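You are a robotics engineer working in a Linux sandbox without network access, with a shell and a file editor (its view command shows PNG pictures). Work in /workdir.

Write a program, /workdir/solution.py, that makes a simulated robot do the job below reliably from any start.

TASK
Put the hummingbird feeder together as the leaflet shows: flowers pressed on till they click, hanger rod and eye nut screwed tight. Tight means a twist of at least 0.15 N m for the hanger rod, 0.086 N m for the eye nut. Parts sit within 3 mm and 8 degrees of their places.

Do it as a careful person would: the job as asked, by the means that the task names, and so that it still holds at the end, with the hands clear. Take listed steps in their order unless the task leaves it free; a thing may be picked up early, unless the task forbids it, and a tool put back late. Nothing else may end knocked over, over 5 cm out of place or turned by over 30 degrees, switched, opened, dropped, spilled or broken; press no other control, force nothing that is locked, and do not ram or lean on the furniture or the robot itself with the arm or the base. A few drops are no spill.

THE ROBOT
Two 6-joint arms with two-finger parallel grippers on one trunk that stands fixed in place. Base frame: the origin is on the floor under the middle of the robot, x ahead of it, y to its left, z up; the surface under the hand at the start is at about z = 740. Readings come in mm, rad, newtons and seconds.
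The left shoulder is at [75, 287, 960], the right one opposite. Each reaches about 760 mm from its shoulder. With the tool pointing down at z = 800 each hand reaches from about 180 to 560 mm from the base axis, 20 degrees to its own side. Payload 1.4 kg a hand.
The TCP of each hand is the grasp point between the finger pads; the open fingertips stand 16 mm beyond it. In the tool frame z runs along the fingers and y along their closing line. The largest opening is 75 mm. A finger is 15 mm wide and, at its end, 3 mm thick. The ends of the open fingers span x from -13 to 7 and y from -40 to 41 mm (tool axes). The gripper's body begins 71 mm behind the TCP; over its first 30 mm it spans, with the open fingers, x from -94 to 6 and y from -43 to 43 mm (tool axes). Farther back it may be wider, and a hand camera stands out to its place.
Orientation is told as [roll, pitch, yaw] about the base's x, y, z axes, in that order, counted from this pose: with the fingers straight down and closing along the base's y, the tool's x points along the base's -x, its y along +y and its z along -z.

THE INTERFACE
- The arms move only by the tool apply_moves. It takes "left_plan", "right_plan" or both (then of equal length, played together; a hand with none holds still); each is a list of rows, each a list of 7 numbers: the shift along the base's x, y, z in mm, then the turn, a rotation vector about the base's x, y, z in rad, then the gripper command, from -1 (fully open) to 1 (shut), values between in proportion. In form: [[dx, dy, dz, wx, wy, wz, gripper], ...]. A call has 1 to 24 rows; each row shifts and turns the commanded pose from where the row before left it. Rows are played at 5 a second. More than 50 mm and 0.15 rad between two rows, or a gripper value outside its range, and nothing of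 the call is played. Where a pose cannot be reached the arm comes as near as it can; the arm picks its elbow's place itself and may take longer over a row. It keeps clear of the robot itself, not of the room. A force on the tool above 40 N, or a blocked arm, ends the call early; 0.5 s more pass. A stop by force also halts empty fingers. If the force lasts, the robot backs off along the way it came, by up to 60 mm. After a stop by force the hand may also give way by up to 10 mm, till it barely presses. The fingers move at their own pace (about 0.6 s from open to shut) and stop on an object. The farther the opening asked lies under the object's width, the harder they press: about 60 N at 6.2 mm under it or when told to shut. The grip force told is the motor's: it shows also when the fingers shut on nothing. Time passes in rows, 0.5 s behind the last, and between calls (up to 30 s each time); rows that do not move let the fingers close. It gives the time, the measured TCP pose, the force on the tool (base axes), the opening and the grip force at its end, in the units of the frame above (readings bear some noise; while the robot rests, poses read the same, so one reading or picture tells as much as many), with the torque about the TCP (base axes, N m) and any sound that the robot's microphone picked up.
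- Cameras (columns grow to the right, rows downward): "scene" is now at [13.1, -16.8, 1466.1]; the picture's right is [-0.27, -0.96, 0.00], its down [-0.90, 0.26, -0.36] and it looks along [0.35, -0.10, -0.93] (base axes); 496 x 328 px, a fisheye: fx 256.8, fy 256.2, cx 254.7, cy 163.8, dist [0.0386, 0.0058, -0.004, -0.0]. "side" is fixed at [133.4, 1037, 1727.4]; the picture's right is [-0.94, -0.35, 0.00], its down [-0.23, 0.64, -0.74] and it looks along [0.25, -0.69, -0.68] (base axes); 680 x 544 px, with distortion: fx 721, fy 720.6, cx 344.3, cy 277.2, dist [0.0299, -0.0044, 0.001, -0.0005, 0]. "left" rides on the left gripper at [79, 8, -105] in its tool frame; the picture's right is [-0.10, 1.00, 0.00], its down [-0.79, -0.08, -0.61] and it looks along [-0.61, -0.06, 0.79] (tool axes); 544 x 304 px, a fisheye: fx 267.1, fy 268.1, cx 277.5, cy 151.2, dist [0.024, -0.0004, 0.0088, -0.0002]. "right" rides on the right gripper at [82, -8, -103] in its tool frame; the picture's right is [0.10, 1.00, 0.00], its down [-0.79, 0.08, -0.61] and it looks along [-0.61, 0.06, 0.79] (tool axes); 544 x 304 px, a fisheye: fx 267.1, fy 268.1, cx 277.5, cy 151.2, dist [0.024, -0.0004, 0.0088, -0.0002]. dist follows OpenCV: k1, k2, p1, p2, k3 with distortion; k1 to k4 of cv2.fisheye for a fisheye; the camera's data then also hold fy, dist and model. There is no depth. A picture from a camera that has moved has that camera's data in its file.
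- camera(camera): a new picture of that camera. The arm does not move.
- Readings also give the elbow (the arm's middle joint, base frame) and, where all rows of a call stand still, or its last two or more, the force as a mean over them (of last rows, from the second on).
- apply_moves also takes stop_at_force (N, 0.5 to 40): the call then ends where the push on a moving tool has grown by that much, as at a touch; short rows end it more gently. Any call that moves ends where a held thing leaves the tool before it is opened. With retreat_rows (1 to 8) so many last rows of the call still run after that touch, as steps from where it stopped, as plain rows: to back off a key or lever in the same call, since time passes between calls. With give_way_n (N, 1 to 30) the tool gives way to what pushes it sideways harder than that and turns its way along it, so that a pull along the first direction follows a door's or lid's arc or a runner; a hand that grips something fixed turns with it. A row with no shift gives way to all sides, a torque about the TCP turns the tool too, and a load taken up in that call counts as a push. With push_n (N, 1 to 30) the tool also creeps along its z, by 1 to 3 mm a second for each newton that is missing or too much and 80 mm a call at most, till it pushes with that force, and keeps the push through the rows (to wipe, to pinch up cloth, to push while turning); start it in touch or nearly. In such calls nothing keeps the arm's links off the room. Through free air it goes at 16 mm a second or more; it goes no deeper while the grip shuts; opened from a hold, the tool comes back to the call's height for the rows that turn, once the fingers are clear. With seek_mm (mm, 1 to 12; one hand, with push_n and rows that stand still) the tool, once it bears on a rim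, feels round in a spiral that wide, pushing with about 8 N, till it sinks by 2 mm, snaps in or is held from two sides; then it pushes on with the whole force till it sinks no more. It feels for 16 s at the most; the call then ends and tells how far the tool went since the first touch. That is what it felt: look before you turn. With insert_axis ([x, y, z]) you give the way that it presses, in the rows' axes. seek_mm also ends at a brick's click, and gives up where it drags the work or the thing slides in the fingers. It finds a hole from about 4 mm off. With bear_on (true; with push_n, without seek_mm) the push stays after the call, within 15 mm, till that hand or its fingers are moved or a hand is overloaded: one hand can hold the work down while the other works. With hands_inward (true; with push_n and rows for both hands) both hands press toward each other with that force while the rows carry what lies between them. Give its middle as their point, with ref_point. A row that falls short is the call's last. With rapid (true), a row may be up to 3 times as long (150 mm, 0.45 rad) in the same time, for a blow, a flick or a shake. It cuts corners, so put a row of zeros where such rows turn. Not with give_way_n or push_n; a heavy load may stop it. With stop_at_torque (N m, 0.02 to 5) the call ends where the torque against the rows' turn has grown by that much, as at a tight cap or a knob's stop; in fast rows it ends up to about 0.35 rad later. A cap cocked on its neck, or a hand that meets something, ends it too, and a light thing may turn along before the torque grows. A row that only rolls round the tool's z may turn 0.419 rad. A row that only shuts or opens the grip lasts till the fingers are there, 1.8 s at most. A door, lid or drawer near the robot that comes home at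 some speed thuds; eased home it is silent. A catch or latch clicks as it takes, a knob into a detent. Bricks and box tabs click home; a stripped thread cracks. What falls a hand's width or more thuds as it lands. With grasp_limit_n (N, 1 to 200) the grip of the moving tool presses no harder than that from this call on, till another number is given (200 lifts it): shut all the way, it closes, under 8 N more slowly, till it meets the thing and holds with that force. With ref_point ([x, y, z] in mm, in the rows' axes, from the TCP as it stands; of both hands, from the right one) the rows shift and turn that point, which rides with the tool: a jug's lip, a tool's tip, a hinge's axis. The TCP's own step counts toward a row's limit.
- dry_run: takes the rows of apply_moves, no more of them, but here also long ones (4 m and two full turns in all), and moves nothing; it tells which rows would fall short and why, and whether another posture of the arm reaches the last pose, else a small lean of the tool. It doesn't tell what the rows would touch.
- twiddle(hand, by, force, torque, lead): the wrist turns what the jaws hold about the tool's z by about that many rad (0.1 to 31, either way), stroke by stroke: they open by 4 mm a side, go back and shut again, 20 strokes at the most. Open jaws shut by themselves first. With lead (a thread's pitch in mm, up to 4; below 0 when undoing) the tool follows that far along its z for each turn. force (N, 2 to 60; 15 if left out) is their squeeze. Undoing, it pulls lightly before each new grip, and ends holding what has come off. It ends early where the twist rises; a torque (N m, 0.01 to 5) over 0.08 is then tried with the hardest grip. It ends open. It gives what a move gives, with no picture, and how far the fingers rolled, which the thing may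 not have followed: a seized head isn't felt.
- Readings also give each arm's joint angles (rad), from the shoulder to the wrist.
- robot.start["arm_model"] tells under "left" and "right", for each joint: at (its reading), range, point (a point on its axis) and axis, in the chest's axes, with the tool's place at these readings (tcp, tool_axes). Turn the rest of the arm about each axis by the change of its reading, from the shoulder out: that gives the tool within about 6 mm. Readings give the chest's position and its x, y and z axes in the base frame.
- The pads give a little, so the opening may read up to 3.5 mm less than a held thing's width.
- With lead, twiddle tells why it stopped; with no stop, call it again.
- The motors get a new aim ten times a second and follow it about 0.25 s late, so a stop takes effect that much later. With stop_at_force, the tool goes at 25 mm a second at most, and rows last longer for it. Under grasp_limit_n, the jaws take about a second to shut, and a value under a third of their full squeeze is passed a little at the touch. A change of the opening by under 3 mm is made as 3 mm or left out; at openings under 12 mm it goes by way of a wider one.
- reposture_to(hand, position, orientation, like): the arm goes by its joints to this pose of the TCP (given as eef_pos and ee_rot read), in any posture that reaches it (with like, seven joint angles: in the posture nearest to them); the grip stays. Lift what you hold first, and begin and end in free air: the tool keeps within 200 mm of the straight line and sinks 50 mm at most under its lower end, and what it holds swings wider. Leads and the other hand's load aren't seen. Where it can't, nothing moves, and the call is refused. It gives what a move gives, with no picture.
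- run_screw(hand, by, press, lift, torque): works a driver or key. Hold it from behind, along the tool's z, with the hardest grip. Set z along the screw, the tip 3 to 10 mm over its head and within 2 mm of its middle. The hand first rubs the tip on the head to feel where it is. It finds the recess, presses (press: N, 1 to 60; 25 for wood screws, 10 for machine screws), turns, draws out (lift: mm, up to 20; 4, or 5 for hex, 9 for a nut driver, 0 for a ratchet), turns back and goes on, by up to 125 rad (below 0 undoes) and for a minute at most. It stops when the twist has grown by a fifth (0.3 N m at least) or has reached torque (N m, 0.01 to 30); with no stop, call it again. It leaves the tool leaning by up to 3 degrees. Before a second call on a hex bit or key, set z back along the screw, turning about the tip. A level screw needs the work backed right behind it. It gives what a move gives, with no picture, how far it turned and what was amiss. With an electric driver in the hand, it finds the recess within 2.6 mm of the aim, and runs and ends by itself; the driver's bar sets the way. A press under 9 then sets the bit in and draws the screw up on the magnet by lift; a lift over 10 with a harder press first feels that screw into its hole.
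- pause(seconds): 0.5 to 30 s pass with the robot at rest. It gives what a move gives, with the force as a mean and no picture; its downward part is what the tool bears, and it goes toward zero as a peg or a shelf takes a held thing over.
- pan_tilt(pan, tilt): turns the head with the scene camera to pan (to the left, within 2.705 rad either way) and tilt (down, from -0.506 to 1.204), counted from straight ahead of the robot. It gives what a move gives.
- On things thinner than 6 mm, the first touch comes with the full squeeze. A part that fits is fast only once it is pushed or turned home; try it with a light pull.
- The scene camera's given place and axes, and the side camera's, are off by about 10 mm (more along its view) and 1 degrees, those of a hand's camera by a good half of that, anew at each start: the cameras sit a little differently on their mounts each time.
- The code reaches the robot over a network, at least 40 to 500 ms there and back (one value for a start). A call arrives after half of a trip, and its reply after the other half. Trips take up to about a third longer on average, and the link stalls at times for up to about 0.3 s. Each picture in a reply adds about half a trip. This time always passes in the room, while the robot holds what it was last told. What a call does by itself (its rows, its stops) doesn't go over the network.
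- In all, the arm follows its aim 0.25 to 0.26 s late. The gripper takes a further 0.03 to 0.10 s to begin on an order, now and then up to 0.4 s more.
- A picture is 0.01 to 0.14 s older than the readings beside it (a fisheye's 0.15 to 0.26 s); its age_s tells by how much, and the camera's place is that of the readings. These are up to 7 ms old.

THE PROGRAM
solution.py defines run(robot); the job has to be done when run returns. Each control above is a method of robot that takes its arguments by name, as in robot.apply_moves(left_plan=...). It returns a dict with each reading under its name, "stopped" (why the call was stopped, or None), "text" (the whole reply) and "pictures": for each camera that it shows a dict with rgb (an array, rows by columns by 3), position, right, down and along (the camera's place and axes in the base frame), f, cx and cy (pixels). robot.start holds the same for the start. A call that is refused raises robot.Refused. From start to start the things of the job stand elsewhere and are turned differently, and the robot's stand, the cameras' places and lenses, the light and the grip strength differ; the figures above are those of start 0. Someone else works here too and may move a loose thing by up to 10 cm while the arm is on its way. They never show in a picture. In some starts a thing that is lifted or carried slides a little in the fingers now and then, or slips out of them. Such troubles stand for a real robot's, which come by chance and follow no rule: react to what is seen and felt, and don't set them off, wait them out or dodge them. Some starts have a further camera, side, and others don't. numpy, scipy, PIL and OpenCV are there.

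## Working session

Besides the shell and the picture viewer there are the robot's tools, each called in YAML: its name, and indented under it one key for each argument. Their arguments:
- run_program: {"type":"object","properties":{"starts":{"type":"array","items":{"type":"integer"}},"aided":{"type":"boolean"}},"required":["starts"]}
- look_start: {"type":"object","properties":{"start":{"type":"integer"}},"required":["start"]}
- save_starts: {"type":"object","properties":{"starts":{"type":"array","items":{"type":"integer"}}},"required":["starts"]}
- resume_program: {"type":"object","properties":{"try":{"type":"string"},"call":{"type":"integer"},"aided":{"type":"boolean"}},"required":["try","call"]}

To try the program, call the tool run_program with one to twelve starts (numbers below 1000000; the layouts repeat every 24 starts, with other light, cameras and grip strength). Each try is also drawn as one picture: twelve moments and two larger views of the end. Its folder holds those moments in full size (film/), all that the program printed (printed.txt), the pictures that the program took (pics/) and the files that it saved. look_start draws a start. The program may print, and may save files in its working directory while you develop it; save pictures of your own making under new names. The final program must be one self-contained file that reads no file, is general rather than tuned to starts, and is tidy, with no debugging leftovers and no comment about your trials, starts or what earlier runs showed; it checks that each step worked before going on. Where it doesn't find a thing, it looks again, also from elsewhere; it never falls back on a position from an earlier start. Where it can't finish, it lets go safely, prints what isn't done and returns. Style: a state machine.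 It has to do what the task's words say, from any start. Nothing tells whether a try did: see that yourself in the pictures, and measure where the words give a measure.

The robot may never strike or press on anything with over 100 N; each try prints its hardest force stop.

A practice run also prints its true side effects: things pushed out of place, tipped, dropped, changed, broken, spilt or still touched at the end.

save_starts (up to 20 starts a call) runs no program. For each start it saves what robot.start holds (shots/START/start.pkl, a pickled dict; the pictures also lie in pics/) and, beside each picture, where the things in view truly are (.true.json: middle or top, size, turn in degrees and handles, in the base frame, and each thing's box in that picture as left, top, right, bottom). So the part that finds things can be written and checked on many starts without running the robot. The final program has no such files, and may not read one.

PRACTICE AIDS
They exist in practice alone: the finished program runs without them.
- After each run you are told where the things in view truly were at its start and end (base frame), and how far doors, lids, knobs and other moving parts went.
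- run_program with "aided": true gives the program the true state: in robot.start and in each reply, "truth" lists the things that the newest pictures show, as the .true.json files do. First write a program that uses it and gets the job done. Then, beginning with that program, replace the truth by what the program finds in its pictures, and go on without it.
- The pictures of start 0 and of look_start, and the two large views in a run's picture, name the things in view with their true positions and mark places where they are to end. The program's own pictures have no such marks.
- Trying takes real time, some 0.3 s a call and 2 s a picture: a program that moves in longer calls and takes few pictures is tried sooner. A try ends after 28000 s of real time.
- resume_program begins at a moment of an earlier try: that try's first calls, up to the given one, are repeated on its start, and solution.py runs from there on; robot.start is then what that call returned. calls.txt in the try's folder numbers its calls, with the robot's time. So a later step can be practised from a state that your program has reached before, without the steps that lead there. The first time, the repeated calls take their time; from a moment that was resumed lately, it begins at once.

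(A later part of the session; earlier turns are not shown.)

```bash
cd /workdir && cat src/p9_job.py
```

```text
# ---------------------------------------------------------------- the job

PARKED = (-1.15, 250, 1000)
SURVEY = ((-0.35, 250, 950, 0, 0, -0.5), (0.15, 380, 930, 0.15, 0.3, 0.4), (0.75, 280, 950, 0, -0.2, -0.3),
          (0.65, 420, 900, 0, 0.1, 0.5))
SWEEP = [(swing, radius, 940, tilt) for radius, tilt in ((260, 0), (430, 0.15))
         for swing in (0.9, 0.3, -0.3, -0.9, -1.5)[::1 if tilt else -1]]
HEAD_VIEWS = ((0.4, 1.0), (-0.4, 1.0), (1.1, 1.1), (-1.1, 1.1))
SEARCH = [(None, way) for way in HEAD_VIEWS] + [(side, where) for side in reversed(SIDES) for where in SWEEP]
SQUEEZE, HARDEST = 40, 200
MISSES = np.mgrid[-5:5.01:0.25, -5:5.01:0.25].reshape(2, -1).T
TRIES_PER_STEP = 32
DETOUR, RISKY = 1.5, 1.2
STRAY = 100  # how far a missing part may be from where it was last seen


class Thread:
    """A thread of a length in rad, with the twists that have been read while screwing it.

    The twist to be read when it is tight allows for the wrist's friction. It is had only if the hand pushes down
    hard enough, since nothing but the table holds the dish.
    """

    def __init__(self, length, twist, push):
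        self.length, self.twist, self.tight_push = length, twist, push
        self.turned, self.strokes, self.twists = 0.0, 0, []

    def seated(self):
        return max(self.twists[-3:], default=0) > 0.16

    def tight(self):
        return sum(twist >= self.twist for twist in self.twists[-6:]) >= 2

    def push(self):
        slipping = sum(0.16 < twist < self.twist for twist in self.twists[-12:])
        return min(self.tight_push + 1.5 * slipping, 28) if self.seated() else 10


class Step:
    """One step of the leaflet.

    The part goes on the part of an earlier step. Above that part's origin it meets its pin at the entry height, if it
    is no farther off than the capture, sinks to the loose height, and is pressed or screwed down to the seat height.
    """

    def __init__(self, body, on=None, heights=(0, 0, 0), capture=1.1, guides=(), offset=(0, 0), thread=None):
        self.body, self.support, self.level = body, on and on.body, on.level + on.seat if on else TABLE_Z
        self.entry, self.loose, self.seat = heights
        self.capture, self.guides, self.offset, self.thread = capture, guides, np.array([*offset[:2], 0.0]), thread
        self.clear = 14 + (self.entry if body.kind is FLOWER or not on else on.body.kind.height)
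        self.pushes = (10, 16, 22, 28) if body.kind is FLOWER else (3,)
        self.done = False
        self.tries = 0

    def place(self, height):
        return act(self.support.T, self.offset) + height * UP


def leaflet(bodies):
    dish, ring, cover, *flowers, rod, guard, moat, nut = bodies
    base = Step(dish)
    lid = Step(cover, base, (73, 35.8, 35.8), guides=(dish, ring))
    hanger = Step(rod, base, (73, 67.5, 59.8), guides=(cover,), thread=Thread(37, 0.28, 19))
    pegs = circle(PEG_CIRCLE, 5)
    return [base, Step(ring, base, (35.6, 23.7, 23.7), 2.2, (dish,)), lid,
            *(Step(flower, lid, (14.6, 9.5, 8), 0.9, (cover,), peg) for flower, peg in zip(flowers, pegs)),
            hanger, Step(guard, hanger, (90, 36.8, 36.8), guides=(rod, cover)),
            Step(moat, hanger, (105, 70.8, 70.8), guides=(guard, rod)),
            Step(nut, hanger, (105, 100, 94), guides=(guard, moat, rod), thread=Thread(37, 0.21, 12))]


class Job:
    """The state machine: each state does its work and returns the next state."""

    def __init__(self, robot):
        self.rig = Rig(robot)
        self.world, self.sight, self.arms = self.rig.world, self.rig.sight, self.rig.arms
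        self.steps = leaflet(self.world.bodies)
        self.step, self.dish = self.steps[0], self.steps[0].body
        self.room = self.planner = self.arm = self.body = self.grasp = None
        self.rest = self.spot = self.up = self.draws = None
        self.astray = False
        self.search = iter(SEARCH)

    def run(self):
        state = self.survey
        while state:
            try:
                state = state()
            except (Trouble, self.rig.robot.Refused) as trouble:
                print(f"Trouble: {trouble}.")
                self.step.tries += 1
                if self.step.tries < TRIES_PER_STEP + 6:
                    state = self.recover
                else:
                    state = self.let_go if self.world.held() else None
        left = [step.body.kind.name for step in self.steps if not step.done]
        print("Not done: " + ", ".join(left) + "." if left else "The feeder is put together.")

    # ------------------------------------------------------------ states

    def survey(self):
        """Finds the parts from the head, then lets each hand's camera calibrate its arm on them."""
        for side, arm in self.arms.items():
            arm.reposture(stance(side, *PARKED))
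        views = [self.look_from_head(*way) for way in HEAD_VIEWS[:2]]
        self.room = Room(self.world, views)
        for side in reversed(SIDES):
            arm, located = self.use(side), 0
            for where in SURVEY:
                self.go(stance(side, *where))
                for span in (19, FULL_OPENING) * (located < 2):
                    arm.set_fingers(span)
                    located += self.sight.locate_camera(self.rig.picture(side, masked=False), arm.opening)
                self.look()
        self.room = Room(self.world, views)
        self.planner = Planner(self.world, self.room)
        return self.choose

    def choose(self):
        """Decides what comes next."""
        step = next((step for step in self.steps if not step.done), None)
        if step is None or step.tries > TRIES_PER_STEP:
            return self.finish
        self.step, self.body, self.grasp, self.spot = step, step.body, None, None
        step.tries += 1
        if self.astray:
            return self.find_feeder
        if step.body is self.dish:
            return self.find if self.dish.lost else self.make_room
        if step.body.fitted:
            return self.regrip
        if step.body.kind is FLOWER:
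            self.take_nearest_flower()
        if self.body.lost:
            return self.find
        return self.prepare([None, 0] if self.body.rest == 0 else [next_rest(self.body), self.body.rest])

    def make_room(self):
        """Clears a place that both hands can work at and stands the dish there."""
        planner = self.planner
        if planner.site is None or planner.aversion(np.r_[planner.site, TABLE_Z]) > 1 and not self.dish.fitted:
            planner.choose_site(self.dish)
        for body in self.world.bodies[1:]:
            if body.T is not None and not body.fitted and planner.spare(body, planner.site) < STRAY * body.lost:
                self.body = body
                return self.find if body.lost else self.prepare([body.rest])
        if norm(self.dish.T[:2, 3] - planner.site) > 15:
            self.spot = planner.site
            return self.prepare([0])
        self.dish.fitted = self.step.done = True
        return self.choose

    def find(self):
        """Goes on with the search for a lost part: from the head, then with each hand's camera from all round.

        If that is in vain, it may have been taken for another part that has only been seen from afar.
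        """
        for side, where in self.search:
            if self.use(side):
                self.arm.span = FULL_OPENING
                self.go(stance(side, *where))
                self.look(any_rest=True)
            else:
                self.look_from_head(*where, any_rest=True)
            if not self.body.lost:
                return self.choose
        self.search = iter(SEARCH)
        for other in self.world.known():
            if not other.sure:
                self.look_closely(other, any_rest=True)
            if not self.body.lost:
                return self.choose
        self.sight.disproved.clear()
        self.body.socketed = self.body.kind is ROD and not self.body.socketed
        raise Trouble(f"the {self.body.kind.name} is nowhere to be seen")

    def find_feeder(self):
        """Looks from the head for what has been built so far; room has to be made round it anew."""
        self.use(None)
        for way in HEAD_VIEWS:
            view = self.look_from_head(*way)
            for body in reversed(self.world.known()):
                if body.fitted and body.kind.radius > 60 and self.sight.follow_feeder(view, body, 40):
                    self.astray = self.steps[0].done = False
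                    self.dish.fitted = len(self.world.built()) > 1
                    self.planner.site = self.dish.T[:2, 3].copy() if self.dish.fitted else None
                    return self.choose
        raise Trouble("the feeder is nowhere to be seen")

    def inspect(self):
        """Takes a near look at a part that has only been seen from afar, or for one that has just been set down."""
        self.look_closely(self.body, any_rest=self.body.lost)
        return self.choose

    def tow(self):
        """Draws a part that is too far off for a grasp toward the arm, with the shut fingertips bearing on it."""
        body, grasp, arm = self.body, self.grasp, self.use(self.grasp.side)
        arm.span = grasp.opening
        self.go_to(grasp.hover(body.T))
        self.sighted(body)
        self.approach(body)
        arm.glide(grasp.tool(body.T), pace=0.12, free=False)
        self.look(body)
        arm.settle(grasp.tool(body.T), grasp.hold.in_tool, np.diag([1.5, 1.5, 2, 0.03, 0.03, 0.05]), tries=3)
        arm.dip(grasp.hold.in_tool, 14)
        start = arm.tool()
        for draw in self.draws:
            if not arm.haul(shifted(start, draw), 0.1, 6, press=3):
                break
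        drawn = (arm.tool() - start)[:3, 3] * [1, 1, 0]
        self.world.place(body, shifted(body.T, drawn), 9 * RESTING + FIRM + 0.1 * SPIN)
        body.sure = False
        self.raise_by(40)
        return self.inspect

    def pick(self):
        """Grasps a part that lies on the table and lifts it."""
        body, arm, lay = self.body, self.use(self.grasp.side), self.body.rest
        for _ in range(4):
            arm.span = self.grasp.opening
            self.go_to(self.grasp.hover(body.T))
            self.sighted(body)
            grasp = self.planner.grasp(body, [arm.side], self.rest, like=self.grasp)
            if grasp is None or body.rest != lay:
                return self.choose
            self.grasp = grasp
            off = difference(grasp.hover(body.T), arm.tool())
            if norm(off[:3]) < 14 and norm(off[3:]) < 0.12 and arm.span == grasp.opening:
                break
        else:
            raise Trouble(f"the {body.kind.name} is not where it seems")
        self.approach(body)
        hold = grasp.hold
        short = -5 * arm.dip_way(hold.in_tool)[0] * hold.low
        arm.glide(shifted(grasp.tool(body.T), short + way_out(grasp.R)), pace=0.12, free=False)
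        self.look(body)
        arm.settle(shifted(grasp.tool(body.T), short), hold.in_tool, np.diag([1, 1, 0.8, 0.02, 0.02, 0.04]), tries=4)
        if hold.low:
            arm.dip(hold.in_tool, 11)
        lift = 52 if body.socketed else 28
        self.close_on(body)
        self.up = arm.tool()[2, :3]
        self.raise_by(lift)
        self.sighted(body)
        return self.fit if self.rest is None else self.set_down

    def set_down(self):
        """Sets the held part down where, and so that, it can be taken better."""
        body, arm, world = self.body, self.arm, self.world
        stays_on_side = body.kind.on_side(body.rest) and self.rest == body.rest

        def up():
            return self.up if stays_on_side else rest_up(body.kind, self.rest, body.T[:3, :3])

        def goal(height):
            resting = self.planner.resting(body, up())
            return pose(rot_z(rotvec(R @ resting[:3, :3].T)[2]), [*spot, height]) @ resting

        fitters = self.fitters()
        taker = arm.side if arm.side in fitters else fitters[0]
        spot, R = self.planner.berth(body, up(), self.rest, self.grasp.opening, taker, self.spot)
        self.go_to(goal(24))
        self.look(body)
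        arm.glide(goal(4))
        arm.settle(goal(4), body.T[:3, 3], np.diag([4, 4, 2, 0.02, 0.02, 0.1]), tries=2)
        if arm.tool()[2, 3] > goal(12)[2, 3]:
            self.planner.shunned.append([*spot, TABLE_Z])
            raise Trouble(f"something is in the way of the {body.kind.name}")
        arm.glide(goal(-2.5), pace=0.06, free=False)
        self.release()
        tilt, height = body.kind.rests[self.rest]
        R = body.T[:3, :3]
        level = math.cos(tilt) * UP + math.sin(tilt) * unit(R[:, 2] * [1, 1, 0])
        world.place(body, pose(turn_onto(R[:, 2], level) @ R, [*body.T[:2, 3], TABLE_Z + height]),
                    3 * RESTING + FIRM + 0.05 * SPIN)
        body.rest, body.sure = self.rest, self.rest == 0
        self.withdraw(body)
        return self.inspect if body.lost else self.choose

    def fit(self):
        """Brings the held part over its pin and lowers it there, feeling round for the pin if it misses."""
        step, body, arm = self.step, self.body, self.arm
        R = self.planner.fitting_turn(step, arm.side, body.T, [step.place(step.clear), step.place(step.seat)],
                                      self.grasp.opening, [body])
        if R is None:
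            raise Trouble(f"the {body.kind.name} can't be fitted as it is held")
        aside = R[:2, 1] * (body.kind.radius + 25) * (body.kind in (COVER, GUARD))
        aside *= np.sign(aside @ (arm.tool()[:2, 3] - step.place(0)[:2]))
        self.rig.clicked = False
        for spread in (0.9, 1.8):
            self.go_to(self.upright(R, step.clear, aside))
            step.support.turn_known = False
            self.sighted(body, *step.guides)
            arm.glide(self.upright(R, step.clear))
            if self.feel_for_pin(R, spread):
                if step.thread:
                    step.thread.turned = 0.0
                return self.screw if step.thread else self.press if body.kind is FLOWER else self.leave
            arm.glide(self.upright(R, step.clear), pace=0.12, free=False)
        raise Trouble(f"the {body.kind.name} does not go on")

    def press(self):
        """Presses the held part down: gently, or if it is a flower ever harder till it clicks."""
        arm, q = self.arm, self.arm.q
        way = unit(self.dish.T[:3, 3] - 300 * UP - self.step.place(0))
        for force in self.step.pushes:
            if not self.rig.clicked:
                arm.push(q, force * way)
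        arm.push(arm.q, np.zeros(3))
        if self.body.kind is FLOWER and not self.rig.clicked:
            self.body.fitted = False
            raise Trouble("the flower does not click")
        return self.leave

    def screw(self):
        """Makes one stroke with the held rod or nut, in short strides once it is on its seat."""
        step, arm, thread = self.step, self.arm, self.step.thread
        start = self.upright(arm.tool()[:3, :3], self.over_support()[2])
< truncated 82 characters >] + 1.9)
        axis, angle = step.place(0), 0.0
        while angle < room - 0.05 and not thread.tight():
            stride = min(0.12 if thread.seated() else room / 4, room - angle)
            arm.swivel(start, axis, -angle, -angle - stride, force=-thread.push() * UP)
            angle += stride
            thread.twists.append(arm.twist())
        thread.turned += angle
        thread.strokes += 1
        arm.push(arm.q, np.zeros(3))
        self.world.blur(self.world.doubt(self.world.built(), (6 if thread.seated() else 0.7) * RESTING))
        self.release(wide=True)
        self.tie(np.interp(thread.turned, [0, thread.length], [step.loose, step.seat]), 2)
        if thread.strokes > thread.length and not thread.tight():
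            raise Trouble(f"the {self.body.kind.name} does not get tight")
        return self.leave if thread.tight() else self.regrip

    def regrip(self):
        """Takes hold anew of a part that is on its pin but not yet fast."""
        step, body, hold, sides = self.step, self.body, HOLDS[self.body.kind][0], self.fitters()
        arm = self.arm if self.arm and self.arm.side in sides else self.use(sides[0])
        opening = self.wide_opening()
        headings = AROUND if hold.closing is None else azimuth(body.T[:3, :3] @ hold.closing) + np.array([-PI, PI]) / 2
        R = self.planner.fitting_turn(step, arm.side, pose(DOWN, hold.in_tool), [act(body.T, hold.point)], opening,
                                      self.world.built(), headings)
        if R is None:
            raise Trouble(f"no hand can get at the {body.kind.name}")
        self.grasp = grasp = Grasp(arm.side, body.kind, hold, R, body.T, opening)
        if norm(grasp.tool(body.T)[:3, 3] - arm.tool()[:3, 3]) < 15:
            arm.refresh()
            back = wrap(azimuth(R[:, 0]) - azimuth(arm.tool()[:, 0]) - PI + 0.5) + PI - 0.5
            arm.swivel(grasp.tool(body.T), body.T[:3, 3], -back, 0)
        else:
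            arm.span = opening
            self.go_to(grasp.hover(body.T))
            self.sighted(body, *step.guides)
            self.approach(body, *step.guides)
            arm.glide(grasp.tool(body.T), pace=0.15, free=False)
        self.look(body, *step.guides)
        arm.settle(grasp.tool(body.T), hold.in_tool, np.diag([1, 1, 2, 0.02, 0.02, 0.06]), tries=3)
        self.close_on(body)
        return self.screw if step.thread else self.press

    def leave(self):
        """Lets go of a part that is home and checks that it sits at its height."""
        step, body = self.step, self.body
        if body.hand:
            self.release()
        self.withdraw(body, *step.guides)
        if self.over_support()[2] > step.seat + 3.5:
            raise Trouble(f"the {body.kind.name} sits too high")
        self.tie(step.seat, 0.3)
        step.done = True
        self.planner.failed, self.planner.shunned = [], []
        if body.kind is FLOWER:
            step.support.take_on(body, step.offset + step.seat * UP)
        if all(other.done for other in self.steps if other.body.kind is FLOWER):
            for other in self.world.built():
                other.turn_matters, other.turn_known, other.extras = False, False, []
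        return self.choose

    def recover(self):
        """Brings the hand back to an empty, raised state after any trouble."""
        step, arm, body = self.step, self.arm, self.world.held()
        if self.planner is None:
            return self.survey
        if arm is None:
            return self.choose
        if self.grasp:
            self.planner.failed.append(self.grasp)
        if step.thread:
            step.thread.twists.clear()
        arm.push(arm.q, np.zeros(3))
        if body and arm.opening < self.grasp.hold.width - 4.5:
            self.release()
            body.lost, body.sure = not body.fitted, body.fitted
        elif body and not body.fitted:
            self.raise_by(max(10, 0 if self.rest is not None else step.clear - self.over_support()[2]))
            self.rest, self.spot = body.rest, None
            return self.set_down
        elif body:
            self.release(wide=True)
        elif self.grasp and arm.span < self.grasp.opening:
            if arm.opening < 1:
                self.body.lost, self.body.sure, self.body.fitted = self.body.fitted, False, False
            arm.set_fingers(self.grasp.opening)
        if arm.tool()[2, 3] < TABLE_Z + 230:
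            self.raise_by(45)
        self.look(any_rest=True)
        return self.choose

    def let_go(self):
        """Lowers a part that can be brought nowhere till it bears on something, and leaves it there."""
        arm, body = self.arm, self.world.held()
        self.world.detach(body)
        count = min(24, int((act(body.T, body.kind.cloud())[:, 2].min() - TABLE_Z) / 15) + 2)
        self.rig.call("apply_moves", **{arm.side + "_plan": [[0, 0, -15, 0, 0, 0, 1]] * count}, stop_at_force=10)
        arm.sync(arm.q, exact=False)
        arm.set_fingers(self.grasp.opening)
        self.raise_by(90)
        return self.finish

    def finish(self):
        """Takes the hands clear."""
        self.use(None)

    # ------------------------------------------------------------ helpers

    def prepare(self, rests):
        """Plans a grasp for fitting the part (None) or for setting it down in a rest; later ones mean more handling."""
        least = np.inf
        for detour, rest in enumerate(rests):
            grasp = self.planner.grasp(self.body, self.fitters() if rest is None else SIDES, rest)
            if grasp and grasp.risk + self.step.tries * DETOUR * detour < least:
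                self.grasp, self.rest, least = grasp, rest, grasp.risk
        tow = self.planner.tow(self.body) if least > RISKY and self.body.sure else None
        if tow:
            self.grasp, self.draws = tow
            return self.tow
        if self.grasp and (self.body.sure or self.grasp.R[2, 2] < -0.85):
            return self.pick
        if not self.body.sure:
            return self.inspect
        self.body.sure = False
        raise Trouble(f"no hand can get at the {self.body.kind.name}")

    def fitters(self):
        """The arms that have room to work at the place of the part in hand, or else the one that has the most."""
        step = next(step for step in self.steps if step.body is self.body)
        hold, site, room = HOLDS[step.body.kind][0], self.dish.T[:2, 3] if self.dish.fitted else self.planner.site, {}
        height = step.level + (step.entry if step.thread else step.clear) + hold.point[2] + hold.in_tool[2]
        for side in SIDES:
            out = unit(site - arm_base(side)[:2])
            R = turns(rot_z, [azimuth(out)] if step.thread else AROUND) @ DOWN
            room[side] = slack(self.planner.joints(side, stacked(R, [*(site + out * norm(step.offset)), height]))).max()
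        return [side for side in SIDES if room[side] > min(0.1, max(room.values()) - 0.04)]

    def take_nearest_flower(self):
        """The flowers are alike, so the handiest one is taken for the next peg."""
        waiting = [step for step in self.steps if step.body.kind is FLOWER and not step.body.fitted]
        site = self.dish.T[:2, 3]
        nearest = min(waiting, key=lambda step: np.inf if step.body.lost else norm(step.body.T[:2, 3] - site))
        self.step.body, nearest.body = nearest.body, self.step.body
        self.body = self.step.body

    def over_support(self):
        return self.world.pose(self.body)[:3, 3] - self.step.place(0)

    def upright(self, R, height, offset=(0, 0)):
        """The tool's pose, turned about like R, that holds the part upright at this height over its place."""
        held = self.body.T
        R = turn_onto(R @ held[:3, 2], UP) @ R
        return pose(R, self.step.place(height) + [*offset, 0] - R @ held[:3, 3])

    def approach(self, body, *guides):
        """Brings the open hand near its hold in stages, looking after each and making good a miss before going on."""
        arm, grasp, out = self.arm, self.grasp, way_out(self.grasp.R)
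        arm.glide(grasp.hover(body.T))
        for _ in range(5):
            off = arm.tool()[:3, 3] - grasp.tool(body.T)[:3, 3]
            aligned = norm(off - (off @ out) * out) < 4.5
            if aligned and off @ out < 30:
                break
            arm.glide(shifted(grasp.tool(body.T), max(22, off @ out - 38 * aligned) * out))
            self.sighted(body, *guides)

    def feel_for_pin(self, R, spread):
        """Taps the held part down where its pin most likely is, given the misses so far; returns whether it went on.

        The feeder has to be seen under any part but the guard, which hides it.
        """
        step, distances = self.step, np.linalg.norm(MISSES, axis=1)
        belief = np.exp(-0.5 * (distances / spread) ** 2) + 0.03 * np.exp(-0.5 * (distances / 2.5) ** 2)
        catches = 0.9 / (1 + np.exp((np.linalg.norm(MISSES[:, None] - MISSES, axis=-1) - step.capture) / 0.2))
        for attempt in range(8):
            self.arm.glide(self.upright(R, step.entry + 5.5), pace=0.11, free=attempt == 0)
            if set(self.look(self.body, *step.guides)).isdisjoint(step.guides) and self.body.kind is not GUARD:
                break
            if self.tap(R, MISSES[np.argmax(catches @ belief)]):
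                return True
            belief *= 1 - catches[np.argmin(np.linalg.norm(MISSES - self.over_support()[:2], axis=1))]
            self.look(self.body, *step.guides)
        return False

    def tap(self, R, offset):
        """Lowers the held part at this offset from its pin, easing it where it catches; returns whether it went on."""
        step, arm, origin = self.step, self.arm, self.body.T[:3, 3]
        way = arm.dip_way(origin)[0]
        tolerance = np.diag([0.35 * step.capture] * 2 + [1, 0.015, 0.015, 0.15])
        tolerance[:3, 2] = 1.6 * way
        arm.settle(shifted(self.upright(R, step.entry, offset), -3.8 * way), origin, tolerance, tries=8)
        arm.dip(origin, self.over_support()[2] - step.entry + 7)
        if self.over_support()[2] > step.entry - 2.2:
            return False
        for aside in (self.over_support(), *circle(2, 4)):
            arm.glide(self.upright(R, step.loose - 2, aside[:2]), pace=0.1, force=-2 * UP)
            height = self.over_support()[2]
            self.body.fitted = height < step.loose + max(2.8, 0.3 * (step.entry - step.loose))
            if self.body.fitted or height > step.entry - 12:
                break
            arm.glide(self.upright(R, height + 5), pace=0.1, free=False)
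        return self.body.fitted

    def tie(self, height, doubt):
        """Takes in that the fitted part stands upright on its pin at this height."""
        world, step = self.world, self.step
        play = (0.1, 0.002) if step.thread else (1.2 if step.body.kind is RING else 0.15, 0.01)
        world.blur(world.doubt([step.body], [1, 1, 8, 0.05, 0.05, 0], act(step.body.T, self.grasp.hold.point)))
        T, H = world.relative(world.body_frame(step.support), world.body_frame(step.body))
        error = np.r_[step.offset + height * UP - T[:3, 3], np.cross(T[:3, 2], UP)[:2]]
        world.require(H[:5], error, np.array([play[0], play[0], doubt, play[1], play[1]]))

    def close_on(self, body):
        """Shuts the fingers, which draw the part to their middle."""
        world, arm, hold = self.world, self.arm, self.grasp.hold
        arm.set_fingers(0, HARDEST if body.fitted and self.step.thread else SQUEEZE)
        if not hold.width - 4.5 < arm.opening < min(self.grasp.opening - 6, hold.width + 8):
            raise Trouble(f"the fingers have not closed on the {body.kind.name}")
        world.attach(body, arm.side)
        self.search = iter(SEARCH)
        point = act(body.T, hold.point)
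        if not body.fitted:
            world.blur(world.doubt([body], [0.4, 2, 0.3, 0.02, 0.1 if hold.low else 0.015, 0.06], point))
        world.require(world.rows(body.slot, lever(point - body.T[:3, 3]))[1:2], -point[1:2],
                      1.0 if body.fitted else 0.5 if body.kind in (FLOWER, NUT) else 0.15)

    def wide_opening(self):
        """An opening in which the fingers can turn round the part."""
        return 11 + (32.4 if self.body.kind is NUT else HOLDS[self.body.kind][0].width + 3)

    def release(self, wide=False):
        body = self.world.held()
        self.world.detach(body)
        self.arm.set_fingers(self.wide_opening() if wide else self.grasp.opening)

    def withdraw(self, body, *others):
        """Draws the open hand off a part and looks at it."""
        self.arm.glide(self.grasp.hover(body.T, self.arm.tool()), pace=0.18)
        self.world.blur(self.world.doubt([body], [0.5, 0.5, 1, 0.01, 0.01, 0]) * body.fitted)
        self.look(body, *others)

    def use(self, side):
        """Parks the other arm and returns this one."""
        if self.arm is not None and self.arm.side != side:
            self.go(stance(self.arm.side, *PARKED))
        self.arm = self.arms.get(side)
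        return self.arm

    def go(self, q):
        arm, load = self.arm, self.world.held()
        if load is None:
            arm.refresh()
        path = self.room.route(arm.side, np.clip(q, Q_LOW, Q_HIGH), max(arm.opening, arm.span), load)
        arm.follow(path, pace=0.5 if load else 0.8)

    def go_to(self, tool):
        self.go(self.arm.chain.reach(tool))

    def raise_by(self, height):
        self.arm.haul(shifted(self.arm.tool(), height * UP), 0.15, 9)

    def look(self, *first, any_rest=False):
        return self.study(self.rig.picture(self.arm.side), first, any_rest)

    def look_closely(self, body, any_rest=False):
        arm = self.use(nearer_side(body))
        tool, arm.span = self.planner.viewpoint(arm.side, body), FULL_OPENING
        if tool is not None:
            self.go_to(tool)
            self.look(body, any_rest=any_rest)
        if not body.sure:
            self.sight.give_up(body)
            self.planner.shunned.append((arm.tool() @ arm.chain.mount())[:3, 3])

    def look_from_head(self, pan, tilt, any_rest=False):
        self.rig.call("pan_tilt", pan=pan, tilt=tilt)
        view = self.rig.picture("scene")
        self.study(view, (), any_rest)
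        return view

    def study(self, view, first, any_rest):
        seen = self.sight.track(view, first)
        return seen + self.sight.search(view, [body for body in self.world.bodies if body.lost], any_rest)

    def sighted(self, body, *guides):
        """Takes a picture that has to show one at least of the guides, and the part unless it is merely hidden."""
        seen = self.look(body, *guides)
        if guides and not any(guide in seen for guide in guides):
            self.astray = True
            raise Trouble("the feeder is not to be seen where it should be")
        if body not in seen and (body.hand or body.lost or not body.sure):
            raise Trouble(f"the {body.kind.name} is not to be seen where it should be")


def run(robot):
    Job(robot).run()
```

```bash
cd /workdir && cat src/p7_arm.py src/p6_room.py
```

```text
# ---------------------------------------------------------------- moving the arms

TRAIL = np.array([5, 22, 17, 11, 11, 11]) * 1e-3      # how far friction lets each joint trail its command
SCATTER = np.array([1.5, 3, 4, 3, 1.8, 2]) * 1e-3
STIFFNESS = np.array([80, 80, 80, 10, 10, 10]) * 1e3  # N mm / rad
SUBSETS = [np.flatnonzero(bits) for bits in itertools.product((0, 1), repeat=6)][1:]
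FULL_OPENING = 75.0
STALE_ROWS = 180
LONGEST_TRIM = 15  # a longer way has to be planned, since a trim doesn't keep clear of things


def effort(side, q, force):
    """The joint commands, beyond q, with which the TCP pushes with this force."""
    return 0 if force is None else forward(side, q)[1][:3].T @ force / STIFFNESS


class Arm:
    """Commands one soft arm so that its joints, rather than its commands, end where they are wanted."""

    def __init__(self, rig, side):
        self.rig, self.side, self.chain = rig, side, rig.world.chains[side]
        self.trail = np.array([-TRAIL, TRAIL])
        self.way = np.zeros(6)
        self.span = FULL_OPENING
        self.sync(self.q, exact=False)

    @property
    def q(self):
        return self.chain.q

    @property
    def opening(self):
        return self.rig.reading[self.side + "_gripper_width"]

    def tool(self):
        return self.chain.tool()

    def sync(self, aim, exact):
        self.aim, self.command = aim.copy(), forward(self.side, aim)[0]
        self.rows = 0 if exact else STALE_ROWS

    def refresh(self):
        """The robot's own command creeps off the one that is kept here, so it is set anew from time to time."""
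        if self.rows >= STALE_ROWS:
            self.reposture(np.clip(self.aim, Q_LOW + 0.01, Q_HIGH - 0.01))

    def reposture(self, q):
        """Goes to these joint angles by the robot's own means, after which the command is known exactly."""
        T = forward(self.side, q)[0]
        R = T[:3, :3] @ DOWN
        angles = [math.atan2(R[2, 1], R[2, 2]), -math.asin(R[2, 0]), azimuth(R[:, 0])]
        stop = self.rig.call("reposture_to", hand=self.side, position=T[:3, 3].tolist(), orientation=angles,
                             like=np.insert(q, 2, 0).tolist())
        if not stop:
            self.sync(q, exact=True)

    def strides(self, a, b):
        """The fewest rows, as a fraction, in which the tool gets from one set of joint angles to another."""
        step = forward(self.side, (a + b) / 2)[1] @ (b - a)
        return max(norm(step[:3]) / 46, norm(step[3:]) / 0.14, abs(b - a).max() / 0.16)

    def play(self, aims, **options):
        """Plays joint commands as rows. The robot rounds rows, so they are rounded here and the rest is carried on."""
        rows = []
        for aim in np.clip(aims, Q_LOW + 0.005, Q_HIGH - 0.005):
            for part in np.linspace(self.aim, aim, int(self.strides(self.aim, aim)) + 2)[1:]:
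                step = difference(forward(self.side, part)[0], self.command)
                step = np.r_[step[:3].round(1), step[3:].round(3)]
                self.command, self.aim = nudged(self.command, step), part
                rows.append([*step.tolist(), round(1 - 2 * self.span / FULL_OPENING, 3)])
        self.rows += len(rows)
        for first in range(0, len(rows), 24):
            stop = self.rig.call("apply_moves", **{self.side + "_plan": rows[first:first + 24]}, **options)
            if stop:
                self.refresh()
                raise Trouble(stop)

    def set_fingers(self, span, squeeze=None):
        self.span = float(np.clip(span, 0, FULL_OPENING))
        self.play([self.aim] * 4, **({"grasp_limit_n": squeeze} if squeeze else {}))

    def allowance(self, way):
        return self.trail.mean(0) + way * (self.trail[1] - self.trail[0]) / 2

    def learn(self, before, way):
        """Learns the friction from the joints that have just moved in free air."""
        for j in np.flatnonzero((abs(way) > 0.99) & ((self.q - before) * way > 0.002)):
            end = int(way[j] > 0)
            miss = self.aim[j] - self.q[j] - self.trail[end, j]
            miss = np.clip(miss, -0.012, 0.012) * (abs(miss) < 0.03)
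            self.trail[end, j] += 0.6 * miss
            self.trail[1 - end, j] += 0.3 * miss
        half = np.clip((self.trail[1] - self.trail[0]) / 2, 0.6 * TRAIL, 1.6 * TRAIL)
        self.trail = np.clip(self.trail.mean(0), -0.03, 0.03) + np.outer([-1, 1], half)

    def follow(self, goals, pace=0.7, force=None, free=True):
        """Goes through these joint angles, easing in and out, and pushes with the given force on top."""
        points = np.array([self.q, *goals])
        marks = np.cumsum([0] + [self.strides(a, b) + 1e-6 for a, b in zip(points, points[1:])])
        calls = int(marks[-1] / pace / 18) + 1
        speeds = np.minimum(1, (np.arange(int(marks[-1] / calls / pace) + 4) + 1) / 3)
        speeds *= np.minimum(1, np.arange(len(speeds), 0, -1) ** 1.3 / 6)
        for call in range(calls):
            before = last = self.q
            aims = []
            for mark in (call + np.cumsum(speeds) / speeds.sum()) * marks[-1] / calls:
                goal = np.array([np.interp(mark, marks, column) for column in points.T])
                self.way = np.clip(self.way + (goal - last) / 0.002, -1, 1)
                aims.append(goal + self.allowance(self.way) + effort(self.side, goal, force))
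                last = goal
            self.play(aims + aims[-1:])
            if free and force is None:
                self.learn(before, self.way)

    def push(self, q, force):
        """Changes the push at these joint angles smoothly to this force."""
        end = q + effort(self.side, q, force)
        self.play([*np.linspace(self.aim, end, 5)[1:], end])

    def trace(self, tools, pace, **options):
        self.follow([self.chain.reach(T) for T in tools], pace, **options)

    def glide(self, T, pace=0.25, **options):
        """Moves the tool along a straight line."""
        start = self.tool()
        step = difference(T, start)
        count = int(max(norm(step[:3]) / 12, norm(step[3:]) / 0.08)) + 1
        self.trace([nudged(start, step * (k + 1) / count) for k in range(count)], pace, **options)

    def haul(self, T, pace, short, press=0):
        """Glides to a pose, pulling harder where friction and load hold it back; returns whether it got that near."""
        way = unit((T - self.tool())[:3, 3])
        for pull in (0, 1.5, 3, 5):
            self.glide(T, pace, force=pull * way - press * UP)
            if (T - self.tool())[:3, 3] @ way < short:
                return True
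        return False

    def swivel(self, T, axis, start, end, **options):
        """Takes the tool through the poses that T has when turned about an upright axis from one angle to another."""
        angles = np.linspace(start, end, int(abs(end - start) / 0.1) + 2)[1:]
        self.trace([pose(rot_z(angle), axis) @ shifted(T, -axis) for angle in angles], 0.85, **options)

    def twist(self):
        """The torque against a clockwise turn, the wrist's own friction included."""
        return self.rig.reading[self.side + "_moment"][2]

    def trim(self, error, point, tolerance):
        """Takes out a small error in the pose of a point on the tool, with as few joints as will do it."""
        J = np.linalg.solve(tolerance, lever(point - self.tool()[:3, 3]) @ forward(self.side, self.q)[1])
        error, best = np.linalg.solve(tolerance, error), None
        for joints in SUBSETS:
            A = J[:, joints]
            turn = np.linalg.solve(A.T @ A + 20 * np.eye(len(joints)), A.T @ error)
            cost = norm(error - A @ turn) ** 2 + norm(A * SCATTER[joints]) ** 2
            if best is None or cost < best[0]:
                best = cost, joints, turn
        _, joints, turn = best
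        change = np.zeros(6)
        change[joints] = turn
        if abs(change).max() > 0.03:
            self.follow([self.q + change], pace=0.08)
        else:
            self.jog(change)

    def jog(self, change):
        """Turns joints by a hair, with a kick to break them loose."""
        before, self.way = self.q, np.sign(change)
        aim = before + change + self.allowance(self.way)
        self.play([aim + self.way * np.clip(0.006 - abs(change) / 2, 0, 1), aim, aim])
        self.learn(before, self.way)
        stuck = (self.q - before) * self.way < 0.0008
        self.trail += 0.0015 * np.array([np.minimum(self.way, 0), np.maximum(self.way, 0)]) * stuck

    def settle(self, goal, point, tolerance, tries=6):
        """Trims the tool's pose till a point on it, given in the tool's frame, is as near its goal as asked."""
        for allowed in [1] * tries + [2] * 4:
            at = self.tool() @ pose(t=point)
            error = difference(goal @ pose(t=point), at)
            if abs(np.linalg.solve(tolerance, error)).max() < allowed:
                break
            if norm(error[:2]) > LONGEST_TRIM:
                raise Trouble("the hand's goal is no longer under it")
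            self.trim(error, at[:3, 3], tolerance)

    def dip_way(self, point):
        """How a point on the tool moves, for each mm that it sinks, when only the shoulder turns."""
        T, J = forward(self.side, self.q + self.chain.offsets(self.q))
        way = lever(T[:3, :3] @ point)[:3] @ J[:, 1]
        return way / -way[2], -1 / way[2]

    def dip(self, point, depth):
        """Lowers the hand by about this depth, or till it bears on something.

        Only the shoulder turns, so that friction keeps the other joints just where they are.
        """
        self.way, turn = np.array([0, 1.0, 0, 0, 0, 0]), self.dip_way(point)[1]
        aim, goal = self.q + self.allowance(self.way), self.q[1] + depth * turn
        for further in (depth, 3, 3, 3):
            start, aim = aim, aim + self.way * further * turn
            self.play([*np.linspace(start, aim, int(further / 1.5) + 2), aim])
            if goal - self.q[1] < 3.8 * turn or self.rig.reading[self.side + "_force"][2] > 2.5:
                break


class Rig:
    """The robot, with all that it has learnt from its readings and pictures."""

    def __init__(self, robot):
        self.robot, self.reading = robot, robot.start
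        self.clicked = False
        self.world = World(robot.start)
        self.sight = Sight(self.world)
        self.arms = {side: Arm(self, side) for side in SIDES}

    def call(self, control, **arguments):
        """Makes a call and returns why it has ended early, if it has; both arms' commands are then where they rest."""
        self.reading = getattr(self.robot, control)(**arguments)
        self.clicked |= bool(re.search("heard:.*(snap|click)", self.reading["text"]))
        stop = self.reading["stopped"] or ("the arm has fallen short" if "out of reach" in self.reading["text"] else "")
        for side, arm in self.arms.items():
            self.world.follow(side, joints_read(side, self.reading))
            if stop:
                arm.sync(arm.q, exact=False)
        return stop

    def picture(self, name, masked=True):
        picture = self.robot.camera(camera=name)["pictures"][name]
        return self.sight.view(name, picture, self.arms[name].opening if masked and name in SIDES else None)


# ---------------------------------------------------------------- what stands in the way

LEAFLET_SLOPE = 1.1
STAND = Box([-100, -435, 0], [172, 435, 862])
ROOMY = 12.0


def hand_spheres(side, opening):
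    """Spheres (x, y, z, radius) that cover the hand, in the tool's frame."""
    spheres = []
    for z in (16.4, 12, 7, 1, -6, -14, -24, -34, -45, -58):
        back = np.interp(-z, [-16.6, -3.6, 71], [-3.9, -15.3, -83.4])
        thickness = np.interp(-z, [-16, 11.6, 43], [2.8, 7.2, 19.3])
        across = np.linspace(back, 7.3, int((7.3 - back) / (8 - z / 5)) + 2)
        spheres += [[x, sign * (opening / 2 + y), z, 0] for x in across for y in (0, thickness) for sign in (-1, 1)]
    spheres += [[x, y, -86, 15] for x in np.linspace(-79, -9, 5) for y in np.linspace(-28, 28, 4)]
    spheres += [[x, y, z, 3] for x in (-94, -44, 6) for y in (-43, 0, 43) for z in (-71, -101)]
    beside = 8 * SIDES[side]
    return np.array(spheres + [[-44, 0, -125, 45], [-44, 0, -170, 45], [10, 0, -120, 25], [45, 0, -125, 20],
                               [84, beside, -132, 22], [79, beside, -105, 8]], float)


def forearm_points(side, q):
    """Points along the forearm and wrist for a stack of joint angles."""
    pitch = q[:, 1] + q[:, 2] - PI / 2
    elbow = 20 + 41j + 264j * np.exp(-1j * q[:, 1])
    wrist = elbow + (245 + 60j) * np.exp(-1j * pitch)
    points = np.c_[np.linspace(elbow, wrist, 6, axis=1), wrist - 40j * np.exp(-1j * (pitch + q[:, 3] - PI / 2))]
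    swing = -SIDES[side] * q[:, :1]
    return arm_base(side) + np.stack([points.real * np.cos(swing), points.real * np.sin(swing), points.imag], -1)


class Room:
    """The table, the leaflet and the rod's block as the head has seen them, and the clearance from all things."""

    def __init__(self, world, views):
        self.world = world
        cameras = [world.camera_frame(view)[0] for view in views]

        def merged(image, height=0):
            total, count = (sum(table_map(view, camera, pick(view), height) for view, camera in zip(views, cameras))
                            for pick in (image, lambda view: 1 - view.blind))
            return total / np.maximum(count, 1e-3)

        table = merged(lambda view: view.colour[TABLE])
        self.inset = self.find_table(table)
        self.leaflet = self.find_leaflet(merged(lambda view: view.colour[WHITE]) - table)
        world.block = self.find_block(merged(lambda view: view.colour[WOOD], 7))

    @staticmethod
    def find_table(table):
        """A map of how far each place lies inside the table's edge."""
        patches = cv2.morphologyEx(np.uint8(table > 0.5), cv2.MORPH_OPEN, np.uint8(band(0, 20)))
        contour = max(cv2.findContours(patches, cv2.RETR_EXTERNAL, cv2.CHAIN_APPROX_SIMPLE)[0], key=cv2.contourArea)
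        top = cv2.fillConvexPoly(np.zeros_like(patches), cv2.convexHull(contour), 1)
        return GRID * cv2.distanceTransform(top, cv2.DIST_L2, 3)

    @staticmethod
    def find_leaflet(paper):
        """The pose of the middle of the leaflet's lower edge, with x pointing behind it."""
        best = -np.inf, None
        for turn in np.arange(-1.2, 1.21, 0.03):
            depth, along = np.moveaxis(offsets(270) @ rot_z(turn)[:2, :2], -1, 0)
            patches = ((abs(depth - 18) < 16) & (abs(along) < 208), (abs(depth + 18) < 16) & (abs(along) < 208),
                       (abs(depth - 12) < 12) & (abs(abs(along) - 240) < 22))
            mask = sum(weight * patch / patch.sum() for weight, patch in zip((1, -0.6, -0.4), patches))
            match = cv2.filter2D(np.float32(paper), -1, np.float32(mask), borderType=cv2.BORDER_CONSTANT)
            match *= np.linalg.norm(PLANE, axis=-1) > 450
            if match.max() > best[0]:
                best = match.max(), pose(rot_z(turn), [*PLANE.reshape(-1, 2)[match.argmax()], TABLE_Z])
        return best[1]

    def find_block(self, wood):
        """The pose of the block, with its origin under the hole in which the rod stands."""
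        rod = next((body for body in self.world.known() if body.socketed), None)
        if rod is None:
            return None
        reach = PLANE - rod.T[:2, 3]
        weight = (wood > 0.5) & (abs(np.linalg.norm(reach, axis=-1) - 60) < 28)
        return pose(rot_z(azimuth(reach[weight].sum(0))), [*rod.T[:2, 3], TABLE_Z])

    def inside_table(self, spots):
        return sample(self.inset, (np.asarray(spots) - PLANE[0, 0])[..., ::-1] / GRID)

    def furniture_gap(self, points):
        """How far points lie outside the margins round the leaflet, the block and the robot's own stand."""
        x, y, z = np.moveaxis(act(inv(self.leaflet), points), -1, 0)
        face = z * math.cos(LEAFLET_SLOPE) - x * math.sin(LEAFLET_SLOPE)
        gap = np.minimum(np.max([face, abs(y) - 212, z - 270, x - 200], 0), STAND.distance(points)) - 8
        if self.world.block is not None:
            gap = np.minimum(gap, BLOCK.distance(act(inv(self.world.block), points)) - 1)
        return gap

    def gap(self, points, radii, ignore=()):
        """For each row of spheres, how far they stay outside the margins round the furniture and the parts."""
        gaps = (self.furniture_gap(points) - radii).min(-1)
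        for body in self.world.bodies:
            if (body.sure or not body.lost) and not body.hand and body not in ignore:
                local = act(inv(body.T), points)
                near = (np.linalg.norm(local - body.kind.middle, axis=-1) - radii).min(-1) < body.kind.span + 45
                margin = 2 if body.sure else 8
                gaps[near] = np.minimum(gaps[near], (body.kind.distance(local[near]) - radii).min(-1) - margin)
        return gaps

    def clearance(self, side, tools, opening, load=None, ignore=(), over_table=False):
        """The least gap of the hand, the arm and the load for each of a stack of tool poses."""
        spheres = hand_spheres(side, opening)
        if load is not None:
            spheres = np.vstack([spheres, np.pad(act(load.T, load.kind.cloud()), ((0, 0), (0, 1)))])
        points = spheres[:, :3] @ tools[:, :3, :3].transpose(0, 2, 1) + tools[:, None, :3, 3]
        links = forearm_points(side, np.nan_to_num(self.world.chains[side].joints(tools, exact=False)))
        points, radii = np.hstack([points, links]), np.r_[spheres[:, 3], np.full(links.shape[1], 45)]
        gaps = self.gap(points, radii, ignore)
        return np.minimum(gaps, (points[..., 2] - radii).min(-1) - TABLE_Z) if over_table else gaps

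    def route(self, side, goal, opening, load=None):
        """Joint angles by which the arm gets to the goal, keeping low where that is clear."""
        chain, best = self.world.chains[side], None
        for rise, radius in itertools.product((0, 800, 840, 880, 930, 980, 1040), (800, 480, 330)):
            ends = [self.raised(side, q, rise, radius) for q in (chain.q, goal)]
            path = np.array([chain.q, *ends, goal])
            legs = [np.linspace(a, b, int(abs(b - a).max() / 0.06) + 2)[1:] for a, b in zip(path, path[1:])]
            tools = np.array([chain.tool(q, exact=False) for q in np.vstack(legs)])
            gaps = self.clearance(side, tools, opening, load, over_table=True)
            steps = np.linalg.norm(np.diff(tools[:, :3, 3], axis=0, prepend=tools[:1, :3, 3]), axis=1) + 2
            crowding = steps @ np.maximum(2 * ROOMY - gaps, 0) ** 2 / 40
            cost = steps.sum() + crowding + 500 * max(0, min(3, gaps[0], gaps[-1]) - gaps.min())
            if best is None or cost < best[0]:
                best = cost, path[1:], gaps.min() - min(0, gaps[0], gaps[-1])
            if crowding < 25 and cost == best[0]:
                break
        if best[2] < -3:
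            raise Trouble(f"the {side} arm finds no clear way")
        return best[1]

    def raised(self, side, q, height, radius):
        """The joint angles with the tool lifted to at least this height and drawn in to at most this radius."""
        T = forward(side, q)[0]
        out = (T[:3, 3] - arm_base(side)) * [1, 1, 0]
        for further in range(0, 200, 25):
            inward = unit(out) * (max(0, norm(out) - radius) + further)
            lifted = inverse(side, shifted(T, UP * max(0, height - T[2, 3]) - inward))
            if slack(lifted) > -1e-3:
                return lifted
        return q
```

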